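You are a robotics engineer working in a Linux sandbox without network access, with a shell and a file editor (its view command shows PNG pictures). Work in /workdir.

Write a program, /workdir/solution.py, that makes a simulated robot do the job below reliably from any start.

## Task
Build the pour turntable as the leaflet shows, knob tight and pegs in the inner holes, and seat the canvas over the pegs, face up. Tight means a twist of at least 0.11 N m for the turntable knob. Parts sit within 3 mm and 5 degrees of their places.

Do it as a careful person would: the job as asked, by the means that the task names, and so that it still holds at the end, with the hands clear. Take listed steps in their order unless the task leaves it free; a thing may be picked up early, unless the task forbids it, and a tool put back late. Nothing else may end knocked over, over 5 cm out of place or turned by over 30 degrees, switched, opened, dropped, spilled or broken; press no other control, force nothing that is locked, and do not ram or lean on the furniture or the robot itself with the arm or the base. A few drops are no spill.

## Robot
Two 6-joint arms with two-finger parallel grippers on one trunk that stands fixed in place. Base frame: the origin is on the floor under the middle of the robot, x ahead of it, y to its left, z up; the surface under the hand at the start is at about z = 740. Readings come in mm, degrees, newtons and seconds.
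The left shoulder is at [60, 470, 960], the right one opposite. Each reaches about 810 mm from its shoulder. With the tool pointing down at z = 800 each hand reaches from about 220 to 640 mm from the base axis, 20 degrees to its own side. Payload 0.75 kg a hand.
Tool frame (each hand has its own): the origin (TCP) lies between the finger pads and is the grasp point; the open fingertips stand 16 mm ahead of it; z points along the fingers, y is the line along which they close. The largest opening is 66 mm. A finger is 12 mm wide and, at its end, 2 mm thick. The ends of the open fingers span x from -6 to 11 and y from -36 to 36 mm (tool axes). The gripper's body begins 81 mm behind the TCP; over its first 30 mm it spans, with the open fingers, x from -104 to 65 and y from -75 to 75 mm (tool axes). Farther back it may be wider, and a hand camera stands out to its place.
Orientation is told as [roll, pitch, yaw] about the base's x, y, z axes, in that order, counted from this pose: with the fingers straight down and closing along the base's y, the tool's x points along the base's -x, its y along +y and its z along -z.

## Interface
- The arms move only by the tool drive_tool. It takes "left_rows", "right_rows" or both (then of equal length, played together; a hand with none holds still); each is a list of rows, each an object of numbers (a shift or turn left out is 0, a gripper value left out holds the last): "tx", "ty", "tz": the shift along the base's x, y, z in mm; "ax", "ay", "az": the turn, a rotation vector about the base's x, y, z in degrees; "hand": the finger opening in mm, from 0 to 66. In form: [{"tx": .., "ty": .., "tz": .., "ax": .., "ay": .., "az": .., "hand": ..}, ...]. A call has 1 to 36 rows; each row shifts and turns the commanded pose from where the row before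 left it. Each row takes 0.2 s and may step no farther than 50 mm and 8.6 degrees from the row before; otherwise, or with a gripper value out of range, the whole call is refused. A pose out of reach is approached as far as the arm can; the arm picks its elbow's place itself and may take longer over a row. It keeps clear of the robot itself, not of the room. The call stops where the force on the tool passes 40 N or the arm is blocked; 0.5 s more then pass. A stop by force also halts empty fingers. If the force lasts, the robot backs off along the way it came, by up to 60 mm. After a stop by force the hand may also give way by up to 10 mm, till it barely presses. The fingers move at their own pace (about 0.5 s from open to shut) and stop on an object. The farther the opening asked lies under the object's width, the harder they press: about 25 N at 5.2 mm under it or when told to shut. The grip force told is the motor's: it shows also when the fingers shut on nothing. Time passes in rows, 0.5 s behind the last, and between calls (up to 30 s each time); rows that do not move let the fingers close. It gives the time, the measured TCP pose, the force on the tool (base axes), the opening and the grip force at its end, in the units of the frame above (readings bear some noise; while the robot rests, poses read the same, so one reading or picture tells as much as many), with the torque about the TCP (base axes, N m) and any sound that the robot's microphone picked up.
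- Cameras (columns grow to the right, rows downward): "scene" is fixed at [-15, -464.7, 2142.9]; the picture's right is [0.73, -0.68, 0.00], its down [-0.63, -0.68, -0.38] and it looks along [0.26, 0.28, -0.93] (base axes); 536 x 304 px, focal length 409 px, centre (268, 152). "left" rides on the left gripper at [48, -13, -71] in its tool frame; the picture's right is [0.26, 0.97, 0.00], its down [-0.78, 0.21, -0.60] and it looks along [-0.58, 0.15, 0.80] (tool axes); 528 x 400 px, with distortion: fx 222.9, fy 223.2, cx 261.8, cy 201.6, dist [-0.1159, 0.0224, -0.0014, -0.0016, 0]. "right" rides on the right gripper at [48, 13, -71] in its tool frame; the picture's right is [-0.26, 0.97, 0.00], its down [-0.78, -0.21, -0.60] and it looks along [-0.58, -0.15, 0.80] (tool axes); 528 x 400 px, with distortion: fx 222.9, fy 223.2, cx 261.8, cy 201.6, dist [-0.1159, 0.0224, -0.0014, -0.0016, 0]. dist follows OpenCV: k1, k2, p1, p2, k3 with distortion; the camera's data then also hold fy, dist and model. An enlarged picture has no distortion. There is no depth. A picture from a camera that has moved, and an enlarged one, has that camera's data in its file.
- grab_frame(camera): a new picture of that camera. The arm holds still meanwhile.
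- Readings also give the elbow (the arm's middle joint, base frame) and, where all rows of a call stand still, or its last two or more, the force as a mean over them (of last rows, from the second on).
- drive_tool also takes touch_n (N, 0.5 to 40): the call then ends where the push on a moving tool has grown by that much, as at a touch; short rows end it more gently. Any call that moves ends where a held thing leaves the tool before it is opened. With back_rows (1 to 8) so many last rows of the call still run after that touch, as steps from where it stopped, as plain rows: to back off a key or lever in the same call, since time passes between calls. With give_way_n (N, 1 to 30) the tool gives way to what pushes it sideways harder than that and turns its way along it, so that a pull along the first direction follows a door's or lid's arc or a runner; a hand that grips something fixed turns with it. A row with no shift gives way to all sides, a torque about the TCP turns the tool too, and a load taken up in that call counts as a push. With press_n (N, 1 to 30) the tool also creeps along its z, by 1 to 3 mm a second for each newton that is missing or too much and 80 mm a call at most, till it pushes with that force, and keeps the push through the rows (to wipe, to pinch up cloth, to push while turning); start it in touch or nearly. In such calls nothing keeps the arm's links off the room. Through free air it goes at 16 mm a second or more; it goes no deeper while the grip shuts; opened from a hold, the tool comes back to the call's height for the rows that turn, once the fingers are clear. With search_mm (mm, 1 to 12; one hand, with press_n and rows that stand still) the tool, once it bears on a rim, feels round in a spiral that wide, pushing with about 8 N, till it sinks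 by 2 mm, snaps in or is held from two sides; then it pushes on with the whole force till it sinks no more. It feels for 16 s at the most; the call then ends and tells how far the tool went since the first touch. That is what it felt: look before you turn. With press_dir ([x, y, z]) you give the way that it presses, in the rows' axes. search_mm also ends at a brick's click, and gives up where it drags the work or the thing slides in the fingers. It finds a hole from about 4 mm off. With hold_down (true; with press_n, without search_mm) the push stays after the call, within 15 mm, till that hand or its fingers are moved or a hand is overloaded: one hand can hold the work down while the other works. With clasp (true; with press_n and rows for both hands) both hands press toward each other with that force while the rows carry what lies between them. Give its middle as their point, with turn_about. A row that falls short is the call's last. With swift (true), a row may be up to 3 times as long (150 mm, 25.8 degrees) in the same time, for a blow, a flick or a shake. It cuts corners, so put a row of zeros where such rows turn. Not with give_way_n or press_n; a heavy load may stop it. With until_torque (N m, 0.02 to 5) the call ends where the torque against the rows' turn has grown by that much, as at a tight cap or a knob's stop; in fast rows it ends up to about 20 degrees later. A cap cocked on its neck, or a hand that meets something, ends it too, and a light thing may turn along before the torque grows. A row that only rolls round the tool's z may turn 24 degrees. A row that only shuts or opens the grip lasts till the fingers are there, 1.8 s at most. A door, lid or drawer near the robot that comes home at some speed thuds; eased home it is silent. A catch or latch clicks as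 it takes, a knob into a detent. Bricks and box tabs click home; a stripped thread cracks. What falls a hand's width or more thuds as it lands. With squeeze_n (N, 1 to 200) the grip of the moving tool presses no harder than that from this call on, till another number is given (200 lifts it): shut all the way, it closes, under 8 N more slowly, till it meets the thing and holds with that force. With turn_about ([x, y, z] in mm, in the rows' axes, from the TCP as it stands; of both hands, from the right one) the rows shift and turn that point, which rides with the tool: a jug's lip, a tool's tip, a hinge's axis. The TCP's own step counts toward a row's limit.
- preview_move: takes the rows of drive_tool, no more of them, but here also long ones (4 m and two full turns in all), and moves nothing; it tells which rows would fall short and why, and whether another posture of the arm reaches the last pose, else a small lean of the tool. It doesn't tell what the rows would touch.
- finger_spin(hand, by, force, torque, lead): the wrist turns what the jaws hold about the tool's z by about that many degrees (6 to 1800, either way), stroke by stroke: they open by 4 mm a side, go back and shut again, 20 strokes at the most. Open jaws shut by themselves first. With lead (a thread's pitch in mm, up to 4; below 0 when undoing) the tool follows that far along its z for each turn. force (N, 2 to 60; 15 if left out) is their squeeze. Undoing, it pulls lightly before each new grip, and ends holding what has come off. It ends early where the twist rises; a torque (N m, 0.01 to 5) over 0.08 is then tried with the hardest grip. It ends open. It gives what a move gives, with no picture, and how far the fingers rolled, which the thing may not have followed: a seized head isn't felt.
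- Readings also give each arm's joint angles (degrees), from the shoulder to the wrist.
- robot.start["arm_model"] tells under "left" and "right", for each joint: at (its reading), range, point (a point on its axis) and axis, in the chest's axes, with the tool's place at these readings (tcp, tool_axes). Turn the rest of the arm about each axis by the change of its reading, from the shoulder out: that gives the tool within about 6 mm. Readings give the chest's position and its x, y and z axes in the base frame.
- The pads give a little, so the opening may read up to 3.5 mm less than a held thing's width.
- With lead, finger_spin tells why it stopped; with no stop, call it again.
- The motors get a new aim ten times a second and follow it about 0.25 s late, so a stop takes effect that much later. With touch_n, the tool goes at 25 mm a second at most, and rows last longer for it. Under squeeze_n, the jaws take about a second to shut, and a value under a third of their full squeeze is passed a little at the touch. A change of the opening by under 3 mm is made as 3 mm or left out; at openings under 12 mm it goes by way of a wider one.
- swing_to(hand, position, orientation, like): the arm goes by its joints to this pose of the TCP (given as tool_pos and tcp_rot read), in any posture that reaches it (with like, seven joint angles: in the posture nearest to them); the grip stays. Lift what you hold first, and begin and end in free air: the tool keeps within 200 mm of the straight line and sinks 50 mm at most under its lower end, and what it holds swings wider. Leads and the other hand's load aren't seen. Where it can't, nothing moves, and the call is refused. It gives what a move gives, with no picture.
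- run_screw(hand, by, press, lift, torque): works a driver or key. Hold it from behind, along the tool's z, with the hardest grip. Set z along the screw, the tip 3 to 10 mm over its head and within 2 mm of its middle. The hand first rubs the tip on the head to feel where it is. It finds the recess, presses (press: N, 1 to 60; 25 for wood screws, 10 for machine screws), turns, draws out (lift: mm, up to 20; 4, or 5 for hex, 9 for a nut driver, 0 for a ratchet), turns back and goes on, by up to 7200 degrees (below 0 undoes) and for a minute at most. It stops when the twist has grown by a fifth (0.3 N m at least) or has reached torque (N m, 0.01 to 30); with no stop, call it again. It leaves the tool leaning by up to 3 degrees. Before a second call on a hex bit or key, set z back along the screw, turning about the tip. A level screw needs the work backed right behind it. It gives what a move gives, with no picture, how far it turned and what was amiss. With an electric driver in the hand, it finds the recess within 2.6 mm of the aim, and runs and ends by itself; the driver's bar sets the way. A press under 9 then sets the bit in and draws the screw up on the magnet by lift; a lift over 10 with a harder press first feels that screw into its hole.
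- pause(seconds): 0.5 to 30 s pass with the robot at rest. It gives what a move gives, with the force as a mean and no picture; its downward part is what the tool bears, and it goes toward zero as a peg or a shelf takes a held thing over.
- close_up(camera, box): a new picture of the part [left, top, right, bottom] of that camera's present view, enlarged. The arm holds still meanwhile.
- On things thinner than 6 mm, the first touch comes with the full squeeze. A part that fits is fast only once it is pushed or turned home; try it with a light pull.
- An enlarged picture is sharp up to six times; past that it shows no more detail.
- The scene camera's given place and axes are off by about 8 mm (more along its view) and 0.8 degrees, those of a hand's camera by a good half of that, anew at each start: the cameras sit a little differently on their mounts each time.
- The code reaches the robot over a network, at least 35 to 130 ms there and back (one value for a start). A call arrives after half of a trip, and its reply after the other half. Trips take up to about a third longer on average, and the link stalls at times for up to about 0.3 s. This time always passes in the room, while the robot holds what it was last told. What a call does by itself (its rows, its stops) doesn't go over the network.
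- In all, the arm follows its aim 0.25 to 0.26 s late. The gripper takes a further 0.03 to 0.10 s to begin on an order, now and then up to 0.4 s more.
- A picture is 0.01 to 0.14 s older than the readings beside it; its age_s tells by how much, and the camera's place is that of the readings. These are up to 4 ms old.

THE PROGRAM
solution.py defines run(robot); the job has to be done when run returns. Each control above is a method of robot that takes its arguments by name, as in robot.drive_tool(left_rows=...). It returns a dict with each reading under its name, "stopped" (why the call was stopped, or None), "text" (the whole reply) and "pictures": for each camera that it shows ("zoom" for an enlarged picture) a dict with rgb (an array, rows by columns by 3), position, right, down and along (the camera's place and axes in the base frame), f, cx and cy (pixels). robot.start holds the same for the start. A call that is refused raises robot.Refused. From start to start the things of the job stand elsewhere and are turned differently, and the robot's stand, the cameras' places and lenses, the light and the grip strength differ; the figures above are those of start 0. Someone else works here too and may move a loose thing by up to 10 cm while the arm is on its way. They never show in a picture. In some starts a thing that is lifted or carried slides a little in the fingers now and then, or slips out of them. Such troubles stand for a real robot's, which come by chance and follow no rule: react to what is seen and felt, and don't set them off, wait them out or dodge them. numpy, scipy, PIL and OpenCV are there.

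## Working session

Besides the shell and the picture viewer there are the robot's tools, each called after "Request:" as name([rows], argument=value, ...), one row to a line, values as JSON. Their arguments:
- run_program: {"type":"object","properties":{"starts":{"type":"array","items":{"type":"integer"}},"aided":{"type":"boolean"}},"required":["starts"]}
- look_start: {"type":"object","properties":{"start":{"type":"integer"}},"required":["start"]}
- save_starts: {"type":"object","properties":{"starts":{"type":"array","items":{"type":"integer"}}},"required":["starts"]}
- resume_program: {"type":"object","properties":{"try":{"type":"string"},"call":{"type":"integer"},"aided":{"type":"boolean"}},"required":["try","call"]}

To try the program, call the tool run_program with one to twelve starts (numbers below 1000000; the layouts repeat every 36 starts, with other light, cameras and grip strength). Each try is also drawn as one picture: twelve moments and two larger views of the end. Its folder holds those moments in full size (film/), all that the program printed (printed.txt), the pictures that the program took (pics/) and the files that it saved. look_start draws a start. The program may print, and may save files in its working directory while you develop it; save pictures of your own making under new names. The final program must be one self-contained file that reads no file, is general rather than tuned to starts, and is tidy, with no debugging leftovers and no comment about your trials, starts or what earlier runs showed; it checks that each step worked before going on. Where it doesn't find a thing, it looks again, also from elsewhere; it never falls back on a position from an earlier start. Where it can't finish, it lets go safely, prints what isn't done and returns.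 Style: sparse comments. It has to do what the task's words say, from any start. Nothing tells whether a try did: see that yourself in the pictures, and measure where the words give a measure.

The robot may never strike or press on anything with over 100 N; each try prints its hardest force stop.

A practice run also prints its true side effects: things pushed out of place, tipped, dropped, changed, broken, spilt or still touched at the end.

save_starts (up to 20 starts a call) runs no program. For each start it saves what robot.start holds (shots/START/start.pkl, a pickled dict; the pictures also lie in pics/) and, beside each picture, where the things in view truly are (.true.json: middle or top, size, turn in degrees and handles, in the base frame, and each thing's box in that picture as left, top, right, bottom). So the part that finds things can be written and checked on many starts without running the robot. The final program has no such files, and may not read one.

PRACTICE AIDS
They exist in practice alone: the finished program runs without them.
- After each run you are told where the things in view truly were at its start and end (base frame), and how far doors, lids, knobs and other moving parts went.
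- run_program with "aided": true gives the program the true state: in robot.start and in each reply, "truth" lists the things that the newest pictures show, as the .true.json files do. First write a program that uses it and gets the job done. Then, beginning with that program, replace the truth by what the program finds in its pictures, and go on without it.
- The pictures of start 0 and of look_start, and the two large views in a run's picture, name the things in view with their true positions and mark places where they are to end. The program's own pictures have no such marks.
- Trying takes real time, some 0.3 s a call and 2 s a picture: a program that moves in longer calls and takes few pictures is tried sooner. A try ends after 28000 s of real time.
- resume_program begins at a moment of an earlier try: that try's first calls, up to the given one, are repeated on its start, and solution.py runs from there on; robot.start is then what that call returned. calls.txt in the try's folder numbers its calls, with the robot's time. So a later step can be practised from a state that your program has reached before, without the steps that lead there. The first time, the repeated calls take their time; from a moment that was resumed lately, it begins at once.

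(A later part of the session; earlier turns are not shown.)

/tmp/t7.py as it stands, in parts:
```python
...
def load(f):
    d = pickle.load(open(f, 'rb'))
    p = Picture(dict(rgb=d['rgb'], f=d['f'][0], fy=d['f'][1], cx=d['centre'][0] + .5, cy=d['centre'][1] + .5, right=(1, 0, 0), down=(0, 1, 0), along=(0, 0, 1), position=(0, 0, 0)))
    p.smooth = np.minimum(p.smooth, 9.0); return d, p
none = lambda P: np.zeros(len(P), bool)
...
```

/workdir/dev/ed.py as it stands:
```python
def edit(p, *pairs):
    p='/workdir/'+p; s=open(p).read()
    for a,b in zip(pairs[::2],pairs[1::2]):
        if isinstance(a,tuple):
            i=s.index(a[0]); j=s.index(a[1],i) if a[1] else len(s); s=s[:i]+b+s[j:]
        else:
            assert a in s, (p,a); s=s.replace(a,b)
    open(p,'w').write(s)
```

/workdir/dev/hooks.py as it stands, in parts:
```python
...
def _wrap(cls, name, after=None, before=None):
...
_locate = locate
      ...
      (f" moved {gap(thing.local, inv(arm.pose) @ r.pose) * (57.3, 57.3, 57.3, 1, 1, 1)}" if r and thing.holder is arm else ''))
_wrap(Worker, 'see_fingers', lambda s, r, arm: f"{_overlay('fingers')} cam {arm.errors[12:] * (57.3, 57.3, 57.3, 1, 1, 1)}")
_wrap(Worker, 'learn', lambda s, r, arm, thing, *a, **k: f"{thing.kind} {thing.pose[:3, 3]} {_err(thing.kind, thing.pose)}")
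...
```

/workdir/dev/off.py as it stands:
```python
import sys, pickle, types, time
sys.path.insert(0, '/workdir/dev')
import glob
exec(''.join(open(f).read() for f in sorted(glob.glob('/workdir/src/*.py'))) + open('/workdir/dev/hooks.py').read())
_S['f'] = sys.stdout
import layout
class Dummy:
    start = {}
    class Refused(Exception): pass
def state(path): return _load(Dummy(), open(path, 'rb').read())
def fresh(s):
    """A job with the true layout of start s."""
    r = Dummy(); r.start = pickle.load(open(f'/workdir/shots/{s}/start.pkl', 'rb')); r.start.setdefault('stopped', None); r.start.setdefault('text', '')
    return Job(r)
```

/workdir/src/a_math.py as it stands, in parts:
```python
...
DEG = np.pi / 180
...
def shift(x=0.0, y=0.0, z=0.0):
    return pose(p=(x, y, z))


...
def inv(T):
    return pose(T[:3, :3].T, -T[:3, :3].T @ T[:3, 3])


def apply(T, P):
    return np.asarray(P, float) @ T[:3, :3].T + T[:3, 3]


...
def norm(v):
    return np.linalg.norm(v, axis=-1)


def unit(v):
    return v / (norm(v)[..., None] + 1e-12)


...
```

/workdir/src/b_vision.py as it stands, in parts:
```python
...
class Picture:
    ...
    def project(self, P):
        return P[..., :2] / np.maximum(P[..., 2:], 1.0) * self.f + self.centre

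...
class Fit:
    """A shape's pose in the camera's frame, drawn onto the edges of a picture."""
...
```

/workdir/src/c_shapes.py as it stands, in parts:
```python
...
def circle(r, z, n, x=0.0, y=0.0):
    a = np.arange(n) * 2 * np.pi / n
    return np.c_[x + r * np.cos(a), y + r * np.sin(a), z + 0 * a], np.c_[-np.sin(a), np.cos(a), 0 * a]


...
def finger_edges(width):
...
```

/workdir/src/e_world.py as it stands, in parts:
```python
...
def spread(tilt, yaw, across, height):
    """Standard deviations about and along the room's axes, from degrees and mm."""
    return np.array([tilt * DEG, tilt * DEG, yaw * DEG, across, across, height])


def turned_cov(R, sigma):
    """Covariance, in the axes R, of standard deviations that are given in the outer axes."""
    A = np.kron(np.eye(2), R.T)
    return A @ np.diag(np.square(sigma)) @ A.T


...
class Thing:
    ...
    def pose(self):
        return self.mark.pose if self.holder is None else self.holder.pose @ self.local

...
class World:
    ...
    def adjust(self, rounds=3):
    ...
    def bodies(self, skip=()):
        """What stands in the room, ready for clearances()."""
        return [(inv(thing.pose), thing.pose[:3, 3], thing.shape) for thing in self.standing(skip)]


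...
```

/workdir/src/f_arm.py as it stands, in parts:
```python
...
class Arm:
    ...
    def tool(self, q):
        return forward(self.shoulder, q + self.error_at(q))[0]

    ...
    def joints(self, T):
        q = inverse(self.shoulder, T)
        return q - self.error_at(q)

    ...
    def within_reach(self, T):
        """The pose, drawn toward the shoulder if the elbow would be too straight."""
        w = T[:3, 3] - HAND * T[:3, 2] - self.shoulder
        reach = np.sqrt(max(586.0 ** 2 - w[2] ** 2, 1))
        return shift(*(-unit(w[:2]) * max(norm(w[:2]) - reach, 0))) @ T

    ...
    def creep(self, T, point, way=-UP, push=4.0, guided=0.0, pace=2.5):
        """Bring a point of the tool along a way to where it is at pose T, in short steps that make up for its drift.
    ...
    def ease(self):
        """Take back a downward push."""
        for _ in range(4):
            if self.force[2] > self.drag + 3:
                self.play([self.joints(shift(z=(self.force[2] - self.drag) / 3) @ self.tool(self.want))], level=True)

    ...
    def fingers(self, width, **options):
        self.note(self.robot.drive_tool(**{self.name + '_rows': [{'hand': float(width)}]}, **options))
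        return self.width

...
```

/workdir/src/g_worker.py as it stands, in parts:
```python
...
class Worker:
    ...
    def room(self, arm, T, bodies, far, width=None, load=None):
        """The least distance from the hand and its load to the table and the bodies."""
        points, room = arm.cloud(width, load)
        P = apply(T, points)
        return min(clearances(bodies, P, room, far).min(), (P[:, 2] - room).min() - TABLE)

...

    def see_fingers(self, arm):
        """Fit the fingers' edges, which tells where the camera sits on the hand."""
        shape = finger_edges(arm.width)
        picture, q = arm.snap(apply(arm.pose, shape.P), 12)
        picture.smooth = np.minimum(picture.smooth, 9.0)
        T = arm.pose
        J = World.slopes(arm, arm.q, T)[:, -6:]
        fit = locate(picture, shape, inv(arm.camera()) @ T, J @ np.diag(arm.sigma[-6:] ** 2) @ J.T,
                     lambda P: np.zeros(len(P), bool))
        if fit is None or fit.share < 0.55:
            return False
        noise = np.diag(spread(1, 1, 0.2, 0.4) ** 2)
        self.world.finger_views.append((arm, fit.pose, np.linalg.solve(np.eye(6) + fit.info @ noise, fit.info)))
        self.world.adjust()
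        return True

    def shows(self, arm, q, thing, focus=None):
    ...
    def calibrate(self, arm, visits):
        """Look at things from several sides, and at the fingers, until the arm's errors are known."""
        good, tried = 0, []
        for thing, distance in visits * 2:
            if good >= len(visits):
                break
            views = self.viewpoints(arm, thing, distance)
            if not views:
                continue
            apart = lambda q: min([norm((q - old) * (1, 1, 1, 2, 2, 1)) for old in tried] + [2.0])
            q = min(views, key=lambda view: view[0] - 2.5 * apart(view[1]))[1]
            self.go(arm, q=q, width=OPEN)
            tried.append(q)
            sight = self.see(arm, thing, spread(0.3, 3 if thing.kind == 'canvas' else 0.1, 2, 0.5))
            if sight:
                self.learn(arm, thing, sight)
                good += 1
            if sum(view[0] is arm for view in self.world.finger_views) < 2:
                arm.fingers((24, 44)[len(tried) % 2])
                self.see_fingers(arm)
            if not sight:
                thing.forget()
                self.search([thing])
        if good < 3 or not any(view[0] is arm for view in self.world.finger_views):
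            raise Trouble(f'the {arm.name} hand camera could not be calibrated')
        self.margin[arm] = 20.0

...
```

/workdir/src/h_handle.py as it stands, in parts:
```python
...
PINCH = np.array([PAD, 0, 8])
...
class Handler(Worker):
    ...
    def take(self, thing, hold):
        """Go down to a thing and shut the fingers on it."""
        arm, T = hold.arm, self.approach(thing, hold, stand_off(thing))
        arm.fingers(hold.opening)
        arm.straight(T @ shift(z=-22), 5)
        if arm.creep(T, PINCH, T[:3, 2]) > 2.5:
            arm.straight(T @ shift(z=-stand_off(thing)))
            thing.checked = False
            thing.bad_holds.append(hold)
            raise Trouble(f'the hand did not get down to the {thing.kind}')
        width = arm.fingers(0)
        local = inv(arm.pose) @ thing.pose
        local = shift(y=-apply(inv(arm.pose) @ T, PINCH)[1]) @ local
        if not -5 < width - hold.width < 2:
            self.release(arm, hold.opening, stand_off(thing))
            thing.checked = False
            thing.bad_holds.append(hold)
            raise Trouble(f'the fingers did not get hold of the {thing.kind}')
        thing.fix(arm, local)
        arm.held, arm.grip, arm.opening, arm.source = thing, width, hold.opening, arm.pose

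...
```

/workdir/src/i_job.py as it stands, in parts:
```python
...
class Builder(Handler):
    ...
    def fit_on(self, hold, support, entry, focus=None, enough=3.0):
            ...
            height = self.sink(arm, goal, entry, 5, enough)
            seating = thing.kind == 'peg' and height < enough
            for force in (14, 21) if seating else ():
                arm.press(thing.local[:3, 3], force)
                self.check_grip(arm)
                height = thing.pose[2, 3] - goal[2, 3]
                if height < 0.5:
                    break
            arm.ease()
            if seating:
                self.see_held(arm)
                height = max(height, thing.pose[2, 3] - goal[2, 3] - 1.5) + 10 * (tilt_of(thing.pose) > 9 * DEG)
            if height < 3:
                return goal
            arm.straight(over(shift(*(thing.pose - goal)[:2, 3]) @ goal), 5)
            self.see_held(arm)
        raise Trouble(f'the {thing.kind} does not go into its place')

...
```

```bash
cd /workdir && cat > /tmp/t8.py <<'E'
exec(open('/tmp/t7.py').read().split("def one")[0])
def one(f):
    d, p = load(f)
    prior = np.linalg.inv(d['cov'])
    w = max((24, 44), key=lambda w: Fit(p, finger_edges(w), d['pose'], d['expected'], prior, none, 4).share)
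    out = []; t = time.time()
    ray = unit(inv(d['expected'])[:3, 3]); A = np.eye(6); A[3:, 3:] -= 0.7 * np.outer(ray, ray)
    cov = turned_cov(np.eye(3), spread(0.5, 0.5, 4, 4))
    for dz in (0, 4, -4, 8, -8, 12, -12, 16):
        fit = _locate(p, finger_edges(w), d['expected'] @ shift(*-dz * ray), A @ cov @ A.T, none)
        if fit: fit = Fit(p, finger_edges(w), fit.pose, d['expected'], prior, none, 3)
        out.append((fit.share, norm(fit.pose[:3, 3]) - norm(d['pose'][:3, 3])) if fit and fit.share else (0, 0))
    return f, (w, d['share'], out, time.time() - t)
if __name__ == '__main__':
    with mp.Pool() as pool: R = pool.map(one, sorted(glob.glob('/workdir/runs/0[34]*/ov/*fingers.pkl')))
    print(np.percentile([max(r[2])[0] * 100 for f, r in R if r], (0, 5, 25, 50, 75, 95)), np.mean([r[3] for f, r in R]))
    for f, r in R:
        b = max(r[2])
        if b[0] < 0.92 or '045_start42' in f: print(f[14:-12], r[0], f'{r[1]:.2f}', ' '.join(f'{s:.2f}/{d:.0f}' for s, d in r[2]))
E
python3 /tmp/t8.py
```

```text
[76.6 86.2 96.5 97.5 98.5 99.2] 1.2792048392196496
032_start14/ov/0033 24 0.80 0.80/1 0.73/7 0.80/1 0.73/7 0.81/1 0.73/7 0.81/1 0.73/7
032_start2/ov/0032 24 0.86 0.83/-3 0.78/-0 0.85/-3 0.56/9 0.85/-3 0.56/8 0.85/-3 0.56/10
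033_start12/ov/0034 44 0.86 0.86/0 0.86/0 0.86/0 0.81/4 0.73/-8 0.81/4 0.68/-16 0.86/0
033_start12/ov/0038 24 0.90 0.90/-0 0.90/-0 0.90/-1 0.90/-0 0.89/-1 0.90/-0 0.70/-9 0.89/-0
033_start19/ov/0034 24 0.89 0.89/-1 0.89/-1 0.89/-1 0.89/-1 0.89/-1 0.88/-1 0.56/-12 0.88/-1
033_start21/ov/0016 24 0.88 0.88/2 0.88/2 0.88/2 0.88/2 0.88/2 0.87/2 0.88/2 0.53/11
033_start21/ov/0031 24 0.89 0.88/-1 0.88/-1 0.88/-1 0.88/-1 0.75/-4 0.87/-1 0.72/-6 0.87/-1
033_start38/ov/0034 24 0.82 0.80/4 0.80/4 0.80/4 0.79/4 0.80/-1 0.56/9 0.80/-1 0.55/11
035_start20/ov/0033 24 0.85 0.88/6 0.88/6 0.85/-0 0.88/6 0.85/-0 0.88/6 0.85/-0 0.88/6
035_start36/ov/0032 24 0.89 0.89/-0 0.89/-0 0.89/-0 0.89/-0 0.89/-0 0.89/-0 0.90/-0 0.83/1
035_start76/ov/0016 24 0.88 0.88/-1 0.90/1 0.88/-1 0.90/1 0.88/-1 0.91/1 0.89/-1 0.89/1
037_start41/ov/0033 24 0.82 0.81/-1 0.79/-0 0.81/-1 0.76/0 0.81/-1 0.77/3 0.82/-1 0.77/3
037_start43/ov/0016 24 0.84 0.91/3 0.91/3 0.84/-1 0.91/3 0.84/-1 0.91/3 0.84/-1 0.50/11
037_start55/ov/0034 24 0.86 0.86/1 0.86/1 0.86/1 0.86/1 0.86/1 0.85/2 0.72/-3 0.55/5
045_start42/ov/0014 44 0.83 0.82/-0 0.75/8 0.83/-0 0.74/10 0.83/-0 0.72/12 0.80/-13 0.55/16
045_start42/ov/0018 24 0.77 0.76/-1 0.76/-1 0.76/-1 0.75/-1 0.77/-1 0.76/-1 0.58/-11 0.58/4
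045_start42/ov/0030 44 0.87 0.99/4 0.99/4 0.87/-0 0.99/4 0.87/0 0.99/4 0.69/-9 0.99/4
045_start42/ov/0034 24 0.89 0.89/0 0.89/0 0.89/-0 0.89/0 0.86/-1 0.89/0 0.63/-11 0.89/0
045_start45/ov/0031 24 0.83 0.85/5 0.85/5 0.85/5 0.85/5 0.82/-2 0.85/5 0.82/-2 0.85/5
045_start53/ov/0034 24 0.80 0.72/7 0.72/7 0.80/0 0.72/7 0.80/0 0.72/7 0.81/0 0.72/7
045_start72/ov/0032 24 0.87 0.86/-2 0.85/-2 0.86/-2 0.85/-2 0.86/-2 0.85/-2 0.66/-8 0.85/-2
```

```bash
cd /workdir && cat > /tmp/t9.py <<'E'
exec(open('/tmp/t7.py').read().split("def one")[0])
ims = []
for f, w in (('045_start42/ov/0014', 44), ('045_start53/ov/0034', 24), ('032_start14/ov/0033', 24)):
    d, p = load(f'/workdir/runs/{f}_fingers.pkl'); uv = p.project(apply(d['pose'], finger_edges(w).P))
    tips = p.project(apply(d['pose'], [(4.5, s * w / 2, 10) for s in (-1, 1)]))
    row = []
    for t in tips:
        x0, y0 = np.clip(t - (50, 40), 0, p.size - 100).astype(int); k = 3
        im = cv2.resize((255 * (d['rgb'][y0:y0 + 100, x0:x0 + 100, ::-1] / 255.) ** 0.6).astype(np.uint8), None, fx=k, fy=k, interpolation=cv2.INTER_CUBIC)
        for u, v in (uv - (x0, y0) + .5) * k: cv2.circle(im, (int(u), int(v)), 1, (0, 0, 255), -1)
        row.append(im)
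    ims.append(np.vstack(row))
cv2.imwrite('/tmp/m.jpg', np.hstack(ims))
E
python3 /tmp/t9.py
```

```text
(no output)
```

View /tmp/m.jpg

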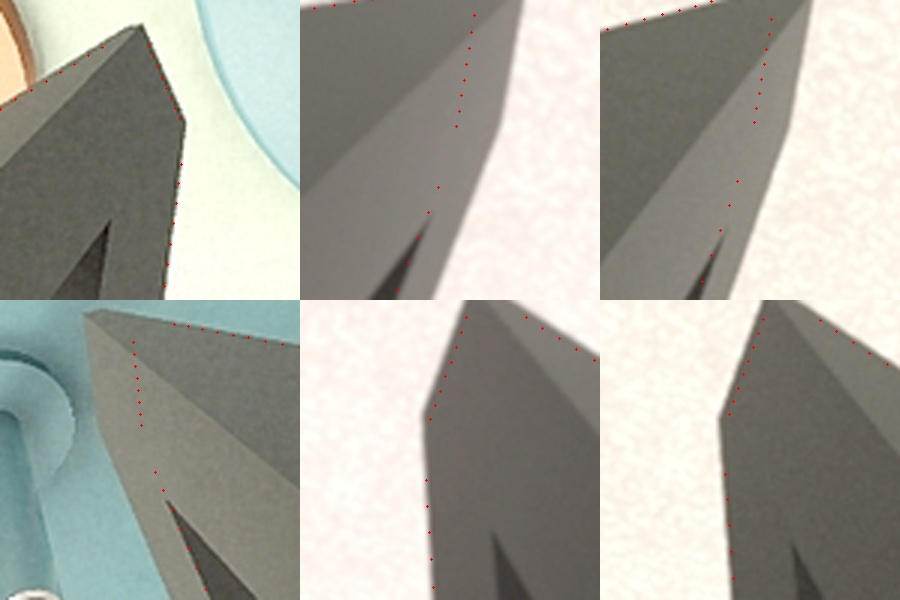

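```bash
cd /workdir && sed -n 12,19p runs/045_start42/calls.txt | cut -c1-200; ls runs/045_start42/pics | head -30 | tr '\n' ' '; cat > /tmp/t10.py <<'E'
exec(open('/tmp/t7.py').read().split("def one")[0])
def one(f):
    d, p = load(f); prior = np.linalg.inv(d['cov'])
    w0 = max((24, 44), key=lambda w: Fit(p, finger_edges(w), d['pose'], d['expected'], prior, none, 4).share)
    out = []
    for w in w0 + np.arange(-6, 3.1, 1):
        fit = _locate(p, finger_edges(w), d['expected'], d['cov'], none)
        if fit: out.append(f"{w:.0f}:{fit.share:.2f}/{norm(fit.pose[:3, 3]):.0f}")
    return f[14:-12] + f" {norm(d['pose'][:3, 3]):.0f} " + ' '.join(out)
if __name__ == '__main__':
    fs = [f'/workdir/runs/{f}_fingers.pkl' for f in ('045_start42/ov/0014', '045_start42/ov/0018', '045_start42/ov/0030', '045_start42/ov/0034')] + sorted(glob.glob('/workdir/runs/045_start53/ov/*fingers.pkl') + glob.glob('/workdir/runs/045_start56/ov/*fingers.pkl'))
    with mp.Pool() as pool: print('\n'.join(pool.map(one, fs)))
E
python3 /tmp/t10.py
```

```text
12 30.1 s close_up
13 31.8 s drive_tool
14 31.9 s close_up
15 37.0 s drive_tool
16 37.1 s close_up
17 38.7 s drive_tool
18 38.8 s close_up
19 47.3 s drive_tool
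000_left.json 000_left.png 000_right.json 000_right.png 000_scene.json 000_scene.png 007_zoom.json 007_zoom.png 008_zoom.json 008_zoom.png 009_zoom.json 009_zoom.png 010_zoom.json 010_zoom.png 011_zoom.json 011_zoom.png 012_zoom.json 012_zoom.png 015_zoom.json 015_zoom.png 017_zoom.json 017_zoom.png 020_zoom.json 020_zoom.png 022_zoom.json 022_zoom.png 026_zoom.json 026_zoom.png 029_zoom.json 029_zoom.png 045_start42/ov/0014 86 38:0.80/70 39:0.81/73 40:0.76/76 41:0.76/78 42:0.79/81 43:0.82/84 44:0.83/86 45:0.83/89 46:0.83/91 47:0.83/93
045_start42/ov/0018 86 18:0.77/56 19:0.52/68 20:0.77/66 21:0.74/71 22:0.75/76 23:0.73/81 24:0.77/86 25:0.77/91 26:0.74/95 27:0.69/100
045_start42/ov/0030 87 38:0.88/75 39:0.88/78 40:0.89/81 41:0.93/84 42:0.97/86 43:0.86/85 44:0.87/87 45:0.88/89 46:0.86/92 47:0.83/94
045_start42/ov/0034 90 18:0.78/59 19:0.80/64 20:0.82/69 21:0.82/75 22:0.82/80 23:0.88/85 24:0.89/90 25:0.87/94 26:0.79/98 27:0.69/101
045_start53/ov/0014 85 38:0.83/70 39:0.82/73 40:0.86/75 41:0.91/78 42:0.96/81 43:0.98/83 44:0.98/85 45:0.97/87 46:0.94/90 47:0.90/92
045_start53/ov/0018 85 18:0.62/84 19:0.82/61 20:0.87/66 21:0.80/65 22:0.89/76 23:0.96/81 24:0.98/85 25:0.98/90 26:0.93/94 27:0.87/100
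045_start53/ov/0030 83 38:0.78/68 39:0.79/70 40:0.81/73 41:0.86/76 42:0.91/78 43:0.94/81 44:0.97/83 45:0.97/85 46:0.96/87 47:0.94/89
045_start53/ov/0034 74 18:0.55/58 19:0.72/52 20:0.74/56 21:0.76/61 22:0.77/65 23:0.77/70 24:0.80/74 25:0.83/78 26:0.84/82 27:0.83/87
045_start56/ov/0012 93 38:0.82/77 39:0.86/80 40:0.90/83 41:0.95/86 42:0.97/88 43:0.98/91 44:0.97/93 45:0.95/96 46:0.91/99 47:0.86/101
045_start56/ov/0016 94 18:0.81/65 19:0.87/70 20:0.90/75 21:0.89/81 22:0.96/87 23:0.99/92 24:0.98/96 25:0.93/102 26:0.87/107 27:0.77/110
045_start56/ov/0027 93 38:0.86/77 39:0.87/80 40:0.90/83 41:0.95/86 42:0.97/88 43:0.99/91 44:0.99/93 45:0.97/96 46:0.95/98 47:0.90/101
045_start56/ov/0031 94 18:0.53/93 19:0.81/67 20:0.77/75 21:0.87/77 22:0.90/82 23:0.96/87 24:0.99/92 25:0.98/97 26:0.93/102 27:0.88/107
```

```bash
cd /workdir && cat > /tmp/t11.py <<'E'
exec(open('/tmp/t7.py').read().split("def one")[0].replace("p.smooth = np.minimum(p.smooth, 9.0); ", ""))
def one(f):
    out = []
    for clip in (9, 10.5, 12, 99):
        d, p = load(f); prior = np.linalg.inv(d['cov']); p.smooth = np.minimum(p.smooth, clip)
        if clip == 9: w = max((24, 44), key=lambda w: Fit(p, finger_edges(w), d['pose'], d['expected'], prior, none, 4).share)
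        for dz in (0, 7, -7):
            fit = _locate(p, finger_edges(w), shift(*dz * unit(d['expected'][:3, 3])) @ d['expected'], d['cov'], none)
            out.append((fit.share, norm(fit.pose[:3, 3])) if fit else (0, 0))
    return w, np.array(out).reshape(4, 3, 2)
if __name__ == '__main__':
    fs = sorted(glob.glob('/workdir/runs/0[34]*/ov/*fingers.pkl'))
    with mp.Pool() as pool: R = pool.map(one, fs)
    A = np.array([r[1] for r in R]); W = np.array([r[0] for r in R])
    for k, clip in enumerate((9, 10.5, 12, 99)):
        print(clip, np.percentile(A[:, k, 0, 0] * 100, (0, 2, 5, 10, 50)), np.percentile(A[:, k, :, 0].max(1) * 100, (0, 2, 5, 10, 50)))
    B = A.reshape(len(A), -1, 2); best = B[np.arange(len(A)), B[..., 0].argmax(1)]
    print('all', np.percentile(best[:, 0] * 100, (0, 2, 5, 10, 50)))
    for f, b in zip(fs, best):
        if b[0] < 0.93: print(f[14:-12], b[0].round(2), b[1].round())
    d = best[:, 1].reshape(-1, 2); print('pair diff', np.percentile(d[:, 0] - d[:, 1], (0, 5, 25, 50, 75, 95, 100)), 'depth44', np.percentile(best[W == 44, 1], (0, 5, 50, 95, 100)))
E
python3 /tmp/t11.py; grep -n "def finger_edges" -A9 src/c_shapes.py | head -0
```

```text
9 [76.6 81.3 84.1 87.  97.3] [76.6 81.7 86.2 89.6 97.6]
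10.5 [88.1 92.1 94.9 95.5 97.5] [88.2 94.8 95.3 95.9 97.6]
12 [92.  94.3 95.1 95.7 97.4] [92.  94.6 95.5 95.7 97.5]
99 [92.  94.3 94.9 95.4 97. ] [92.  94.4 95.2 95.4 97.1]
all [92.2 96.1 96.5 96.8 98.3]
036_start76/ov/0016 0.92 100.0
pair diff [-3.5 -3.  -0.8 -0.2  0.4  1.4  2.1] depth44 [74.4 75.8 87.3 96.8 99.8]
```

```bash
cd /workdir && python3 - <<'E'
exec(open('/workdir/dev/ed.py').read())
edit('src/g_worker.py', "        picture.smooth = np.minimum(picture.smooth, 9.0)\n", "",
"def see_fingers(self, arm):", "def see_fingers(self, arm, enough):",
"""        if fit is None or fit.share < 0.55:
            return False
        noise = np.diag(spread(1, 1, 0.2, 0.4) ** 2)
        self.world.finger_views.append((arm, fit.pose, np.linalg.solve(np.eye(6) + fit.info @ noise, fit.info)))
        self.world.adjust()
        return True
""", """        if fit and fit.share > enough:
            noise = np.diag(spread(1, 1, 0.2, 0.4) ** 2)
            self.world.finger_views.append((arm, fit.pose, np.linalg.solve(np.eye(6) + fit.info @ noise, fit.info)))
            self.world.adjust()
""", """                arm.fingers((24, 44)[len(tried) % 2])
                self.see_fingers(arm)
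""", """                arm.fingers((56, 44)[len(tried) % 2])
                self.see_fingers(arm, 0.95 - 0.05 * len(tried))
""")
edit('dev/hooks.py', "_wrap(Worker, 'see_fingers', lambda s, r, arm:", "_wrap(Worker, 'see_fingers', lambda s, r, arm, e:")
edit('src/h_handle.py', """        if arm.creep(T, PINCH, T[:3, 2]) > 2.5:
""", """        if arm.creep(T, PINCH, T[:3, 2]) > 5.5:
""", """        width = arm.fingers(0)
        local = inv""", """        arm.ease()
        width = arm.fingers(0)
        local = inv""")
E
cat > /tmp/t12.py <<'E'
exec(open('/workdir/dev/off.py').read())
job = state(sorted(glob.glob('/workdir/runs/045_start44/state*'))[-1]); arm = job.left
J = [j for j in pickle.load(open('/workdir/runs/045_start44/joints.pkl', 'rb')) if j[1] == 1 and j[0] <= 829]
arm.want = arm.q = J[-1][4]; arm.width = 21.4
peg = next(p for p in job.pegs if p.holder is arm); arm.held = peg
print(arm.want / DEG, arm.pose[:3, 3], arm.pose[:3, 2], job.room(arm, arm.pose, job.world.bodies(), 50, 21, arm.load))
q = np.array([-52, 25, 103, -70, 42, -72]) * DEG
for z in (830, 870, 910, 960, 1030, 1100):
    print(z, [arm.joints(arm.within_reach(shift(z=z - arm.tool(e)[2, 3]) @ arm.tool(e))) / DEG for e in (arm.want, q)])
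pickle.dump(arm.want, open('/tmp/want.pkl', 'wb'))
E
python3 /tmp/t12.py; awk '$1>=86 && $1<=100' runs/045_start44/log.txt | cut -c1-150 | head; awk '$1>=470 && $1<=497' runs/045_start44/log.txt | cut -c1-180 | tail -9
```

```text
[ -60.    32.8  110.    87.4   27.9 -106.2] [388.2  89.1 795.3] [ 0.7 -0.2 -0.7] 12.42026361452028
830 [array([-60. ,  27.7, 110.1,  78. ,  28.7, -95.5]), array([-52. ,  33.4, 104.1, -81.1,  39.8, -57.5])]
870 [array([-60. ,  22.3, 109.3,  67.3,  30.7, -83.4]), array([-52. ,  28.1, 103.8, -74.4,  40.9, -66.2])]
910 [array([-60. ,  17.6, 107.4,  58. ,  33.9, -72.4]), array([-52. ,  23.4, 102.4, -67.7,  42.7, -75.1])]
960 [array([-60. ,  12.8, 103.7,  48.6,  39.2, -60.8]), array([-52. ,  18.5,  99.3, -60. ,  46.1, -85.7])]
1030 [array([-60. ,   8.3,  95.8,  39.5,  48.4, -48.4]), array([-52. ,  13.6,  92.3, -51.2,  52.7, -99. ])]
1100 [array([-60. ,   6.5,  84.7,  33.8,  58.9, -39. ]), array([ -52. ,   11.3,   81.9,  -44.8,   61. , -110.6])]
  89  creep -> -0.9 n 10 entry: lat 2.0 0.8 0.4 ang 0.4 F0 6.0 after: maxlat 0.4 maxFxy 9.9 maxF 0.0 end F 6.9 5.8 6.5
  90  take width 9.5
  91  STOPPED stopped in row 20 (right hand): the held thing left the tool; the commanded pose is now the measured one
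  91  TEXT ['stopped in row 20 (right hand): the held thing left the tool; the commanded pose is now the measured one']
  94  inspect base
  97   swing right
  98   see r base share 0.88 n 175 d 249 off 25.1 err [-1.3 -2.1  0.3] tilt 0.1/0
  98   learn base [432.8 -23.1 740.1] err [-1.1 -2.   0.1] tilt 0.0/0
  98  base_spot [432.8 -23.1] -> [360. -26.] []
  98  plan base right cost 0.1 lean 9 open 28 q [ 50.  52.  58.   2.  59. -14.] -> [360. -26. 740.] q [56. 43. 77.  1. 50. -8.]
 472  creep -> -0.8 n 10 entry: lat 1.0 1.4 1.5 ang 0.3 F0 2.4 after: maxlat 1.7 maxFxy 4.3 maxF 0.0 end F 1.8 2.6 2.7
 473  take width 32.8
 476  see r knob share 0.84 n 95 d 99 off 1.8 err [-2.5 -2.5  1.9] tilt 0.6/0 moved [ 0.9 -0.2 -0.   0.  -0.8  1.6]
 478  see r base share 0.89 n 79 d 213 off 1.8 err [-0.9 -0.4 -0.1] tilt 0.3/0
 480  see r knob share 0.89 n 92 d 99 off 0.7 err [ 1.3 -1.6  2.3] tilt 0.3/1 moved [-0.5 -0.1  0.  -0.2 -0.4  0.5]
 490  STOPPED stopped in row 1 (right hand): the force on the tool passed its limit at 40 N (the readings are from after the stop); the commanded pose is now the measured one
 490  creep -> 4.8 n 10 entry: lat 0.6 1.7 2.0 ang 0.3 F0 0.6 after: maxlat 2.0 maxFxy 4.7 maxF 0.0 end F 1.3 2.9 -0.5
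 494  see r knob share 0.89 n 136 d 92 off 1.7 err [ 0.6 -0.7  2.4] tilt 0.3/0
```

```bash
cd /workdir && wc -l src/*.py && cat src/f_arm.py
```

```text
   137 src/a_math.py
   132 src/b_vision.py
   192 src/c_shapes.py
   137 src/d_survey.py
   151 src/e_world.py
   248 src/f_arm.py
   367 src/g_worker.py
   293 src/h_handle.py
   395 src/i_job.py
   203 src/j_canvas.py
  2255 total


# ---------------------------------------------------------------- an arm

DOWN = np.diag([-1.0, 1.0, -1.0])
OPEN = 66
# How far the shoulder's command has to lead, per N m, when it sinks and when it rises.
LAG = (-0.05 * DEG, -0.33 * DEG)


class Arm:
    """Poses given to and told by an arm are true ones; q are its joint angles as they read."""

    # Joint offsets, sag per N m, and the camera's turn and shift on its mount.
    sigma = np.r_[np.full(6, 1.5 * DEG), np.array([0.001, 0.12, 0.4, 0.7, 0.7, 0.3]) * DEG, [0.5 * DEG] * 3, 4, 4, 7]

    def __init__(self, robot, name):
        self.robot, self.name, self.side = robot, name, 1 if name == 'left' else -1
        s = self.side
        self.shoulder = np.array([60.0, 470 * s, 960])
        self.mount = axes_pose((0.256 * s, 0.967, 0), (-0.776, 0.2055 * s, -0.597), (-0.5765, 0.1528 * s, 0.8028),
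                               (48, -12.7 * s, -70.8))
        self.lens = robot.start['pictures'][name]
        self.errors, self.drag = np.zeros(18), 2.0
        self.held, self.grip, self.opening, self.source = None, 0.0, OPEN, None
        self.rising = self.stays = self.adrift = False
        self.note(robot.start)
        self.restart(self.q)
        told = axes_pose(*(self.lens[key] for key in ('right', 'down', 'along', 'position')))
        off = gap(self.mount, inv(self.aim) @ told)
        self.mount = self.mount @ step(off * (np.abs(off) > spread(0.4, 0.4, 1.3, 1.3)))  # less is the readings' noise
        self.park = inverse(self.shoulder, pose(turn((0, 0, -s * 106 * DEG)) @ DOWN, (-6, s * 239, 1020)))

    def note(self, reply):
        get = lambda key: reply[f'{self.name}_{key}']
        told = pose(Rotation.from_euler('xyz', get('tcp_rot'), degrees=True).as_matrix() @ DOWN, get('tool_pos'))
        self.q = inverse(self.shoulder, told)
        self.width, self.stopped = get('width'), reply['stopped']
        self.force, self.torque = np.array(get('ft_force')), np.array(get('ft_torque'))
        if 'commanded pose is now the measured' in reply['text'] or f'{self.name} hand out of reach' in reply['text']:
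            self.restart(self.q)
            self.adrift = True  # only a swing tells the commanded pose exactly again
        return reply

    def restart(self, q):
        """Take q as the commanded posture."""
        self.aim, self.want, self.bias, self.farthest = forward(self.shoulder, q)[0], q, np.zeros(6), q[1]

    def error_at(self, q):
        return self.errors[:6] + self.errors[6:12] * weight_torques(*forward(self.shoulder, q))

    def tool(self, q):
        return forward(self.shoulder, q + self.error_at(q))[0]

    @property
    def pose(self):
        return self.tool(self.q)

    def camera(self, q=None):
        return self.tool(self.q if q is None else q) @ self.mount @ step(self.errors[12:])

    def twists(self, q):
        T, axes, places = forward(self.shoulder, q + self.error_at(q))
        joints = np.c_[axes, np.cross(places, axes)]
        return np.vstack([joints, joints * weight_torques(T, axes, places)[:, None], frame_twists(self.camera(q))])

    def joints(self, T):
        q = inverse(self.shoulder, T)
        return q - self.error_at(q)

    @staticmethod
    def can_take(q):
        return (q > LOW - SPARE).all() and (q < HIGH + 4 * DEG).all()

    def strain(self, q):
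        """How awkward a posture is; infinite if the arm cannot take it."""
        if (q < LOW).any() or (q > HIGH).any() or abs(q[4]) < 12 * DEG:
            return np.inf
        a = q / DEG
        return (max(52 - a[2], 0) / 14) ** 2 + (max(30 - abs(a[4]), 0) / 12) ** 2 + (a[3] / 130) ** 2 + (a[5] / 170) ** 4

    def within_reach(self, T):
        """The pose, drawn toward the shoulder if the elbow would be too straight."""
        w = T[:3, 3] - HAND * T[:3, 2] - self.shoulder
        reach = np.sqrt(max(586.0 ** 2 - w[2] ** 2, 1))
        return shift(*(-unit(w[:2]) * max(norm(w[:2]) - reach, 0))) @ T

    def cloud(self, width=None, held=None):
        """Points of the hand and of what it holds (a shape and its pose in the hand), and the room they need."""
        points, room = hand_points(self.side, round(self.width if width is None else width))
        if held is None:
            return points, room
        extra = apply(held[1], held[0].cloud)
        return np.vstack([points, extra]), np.r_[room, np.zeros(len(extra))]

    @property
    def load(self):
        return self.held and (self.held.shape, self.held.local)

    def play(self, path, hand=None, level=False, **options):
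        """Run through joint angles, one set a row; the shoulder's command leads by its friction. False if stopped."""
        if not self.can_take(path[-1]):
            raise Trouble(f'the {self.name} hand cannot reach that far')
        rows, aim = [], self.aim
        for q in path:
            if not level and (q[1] - self.farthest) * (1 if self.rising else -1) > 0.15 * DEG:
                self.rising = not self.rising
            self.farthest = q[1] if level else (min if self.rising else max)(self.farthest, q[1])
            command = q + self.bias
            command[1] += LAG[self.rising] * weight_torques(*forward(self.shoulder, q))[1]
            T = forward(self.shoulder, command)[0]
            rest = lambda: np.r_[T[:3, 3] - aim[:3, 3], rotvec(T[:3, :3] @ aim[:3, :3].T) / DEG]
            for n in range(int(max(norm(rest()[:3]) / 49, norm(rest()[3:]) / 8.3)) + 1, 0, -1):
                move = np.round(rest() / n, 1)  # the robot takes rows in tenths
                aim = pose(turn(move[3:] * DEG) @ aim[:3, :3], aim[:3, 3] + move[:3])
                row = dict(zip(('tx', 'ty', 'tz', 'ax', 'ay', 'az'), move.tolist()))
                rows.append((row if hand is None else dict(row, hand=float(hand)), aim, q))
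        for i in range(0, len(rows), 36):
            _, self.aim, self.want = rows[i:i + 36][-1]
            self.note(self.robot.drive_tool(**{self.name + '_rows': [row[0] for row in rows[i:i + 36]]}, **options))
            if self.stopped:
                return False
        return True

    def glide(self, stops, speed=36.0, **options):
        """Move through postures on straight lines in joint space."""
        path, q = [], self.want
        for goal in stops:
            poses = [forward(self.shoulder, q + (goal - q) * t)[0] for t in (0, 0.5, 1)]
            length = sum(max(norm(g[3:]) / speed, norm(g[:3]) / (speed * 0.22 * DEG)) for g in map(gap, poses, poses[1:]))
            t = np.linspace(0, 1, int(1.4 * length) + 3)[1:]
            path += [q + (goal - q) * s for s in t * t * (3 - 2 * t)]
            q = goal
        self.bias = np.zeros(6)
        return self.play(path + path[-1:], **options)

    def straight(self, T, pace=8.0, **options):
        """Move the tool on a straight line, that many mm a row."""
        A = self.tool(self.want)
        g = gap(A, T)
        n = int(max(norm(g[3:]) / pace, norm(g[:3]) / (pace * 0.4 * DEG))) + 2
        return self.play([self.joints(P) for P in between(A, T, n)[1:]], **options)

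    def roll(self, to, pace=8.2, **options):
        """Turn the last joint alone, that many degrees a row."""
        goal = np.r_[self.want[:5], to]
        n = int(abs(to - self.want[5]) / (pace * DEG)) + 1
        return self.play(list(np.linspace(self.want, goal, n + 1)[1:]), level=True, **options)

    def miss(self, T, point):
        """The turn and the shift that would bring a point of the tool to where it is at pose T."""
        now = self.pose
        return np.r_[rotvec(T[:3, :3] @ now[:3, :3].T), apply(T, point) - apply(now, point)]

    def creep(self, T, point, way=-UP, push=4.0, guided=0.0, pace=2.5):
        """Bring a point of the tool along a way to where it is at pose T, in short steps that make up for its drift.

        Over the last guided mm there is no steering. Gives the distance that is left if something pushes back.
        """
        left = (apply(T, point) - apply(self.tool(self.want), point)) @ way
        e, felt = self.miss(T, point), []
        self.rising = bool(self.joints(T)[1] < self.joints(shift(*(-5 * way)) @ T)[1])
        while (ahead := e[3:] @ way) > 0.6 and left > -15:
            if felt and ahead > guided:
                self.bias = self.bias + max(0.8 - 0.1 * len(felt), 0.35) * self.steer(e - np.r_[0, 0, 0, ahead * way], point, way)
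            left -= np.clip(ahead, 1, pace)
            moved = self.play([self.joints(shift(*(-left * way)) @ T)], level=True)
            e = self.miss(T, point)
            felt.append(-self.force @ way)
            if len(felt) > 4 and ahead > guided:
                self.drag = np.median(felt[:-2])
            if not moved or felt[-1] > (self.drag + push if len(felt) > 4 or ahead < guided else 20):
                break
        if left <= -15:  # the robot has cut rows short
            self.restart(self.q)
            self.adrift = True
        return e[3:] @ way

    def settle(self, T, point):
        """Steer a point of the tool sideways to where it is at pose T."""
        for _ in range(5):
            e = self.miss(T, point) * (1, 1, 1, 1, 1, 0)
            if norm(e[3:]) < 0.8:
                break
            self.bias = self.bias + 0.7 * self.steer(e, point, -UP)
            self.play([self.want], level=True)

    def press(self, point, force):
        self.creep(shift(z=-25) @ self.tool(self.want), point, push=force, guided=100, pace=1.5)

    def ease(self):
        """Take back a downward push."""
        for _ in range(4):
            if self.force[2] > self.drag + 3:
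                self.play([self.joints(shift(z=(self.force[2] - self.drag) / 3) @ self.tool(self.want))], level=True)

    def rub(self, point, sizes):
        """Rub a point that presses down on a rim to and fro in a star. True as soon as it has sunk."""
        home, start = self.want, apply(self.pose, point)
        bearing = np.arctan2(*(start - self.shoulder)[1::-1])
        for k, sign in itertools.product(range(len(sizes)), (1, -1)):
            ease = np.clip((self.force[2] - self.drag - 4) / 3, -0.8, 2)
            home = self.joints(shift(z=ease) @ self.tool(home))
            goal = home + self.steer(np.r_[0, 0, 0, sign * sizes[k] * turn((0, 0, bearing + k * 111 * DEG))[:, 0]], point, 0 * UP)
            self.play(list(np.linspace(self.want, goal, int(2 * sizes[k]) + 1)[1:]), level=True)
            if apply(self.pose, point)[2] < start[2] - 1.3:
                return True
        return False

    def steer(self, e, point, way):
        """A change of the joints that takes out an error, mostly with the waist and wrist, which have the least friction."""
        now, axes, places = forward(self.shoulder, self.q + self.error_at(self.q))
        lever = 60 if self.held and self.held.kind == 'canvas' else 16
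        weight = np.diag([5.0 * lever] * 3 + [5.0] * 3)
        weight[3:, 3:] -= 4.2 * np.outer(way, way)
        free = np.array([1, 0.3, 0.4, 0.5, 1, 1]) * DEG
        J = weight @ np.c_[axes, np.cross(axes, apply(now, point) - places)].T * free
        return free * np.linalg.solve(J.T @ J + np.eye(6), J.T @ weight @ e)

    def fingers(self, width, **options):
        self.note(self.robot.drive_tool(**{self.name + '_rows': [{'hand': float(width)}]}, **options))
        return self.width

    def swing(self, q):
        """Let the robot itself go to a posture."""
        T = forward(self.shoulder, q)[0]
        like = np.insert(q * (-self.side, 1, 1, -self.side, 1, -self.side) / DEG, 2, 0)
        self.note(self.robot.swing_to(hand=self.name, position=T[:3, 3].tolist(), like=like.tolist(),
                                      orientation=Rotation.from_matrix(T[:3, :3] @ DOWN).as_euler('xyz', True).tolist()))
        if not self.stopped:
            self.restart(q)
            self.adrift = False

    def snap(self, points, margin):
        """An enlarged picture of the points, or None if they are out of view, and the joint angles at that time."""
        lens, C = self.lens, apply(inv(self.camera()), points)
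        x = C[:, :2] / np.maximum(C[:, 2:], 1)
        size = np.array(lens['rgb'].shape[1::-1], float)
        r2 = np.minimum((x * x).sum(1, keepdims=True), 3)
        uv = x * (1 + lens['dist'][0] * r2 + lens['dist'][1] * r2 ** 2) * lens['f'] + (lens['cx'], lens['cy'])
        uv = uv[((uv > 0) & (uv < size)).all(1)]
        if len(uv) < 3:
            return None, self.q
        margin = margin * lens['f'] / np.median(C[:, 2]) + 4
        box = size * np.clip(((np.ptp(uv, axis=0) + 2 * margin) / size).max(), 0.17, 1)
        corner = np.clip((uv.min(0) + uv.max(0) - box) / 2, 0, size - box)
        picture = Picture(self.robot.close_up(camera=self.name, box=np.r_[corner, corner + box].tolist())['pictures']['zoom'])
        return picture, inverse(self.shoulder, picture.told @ inv(self.mount))
```

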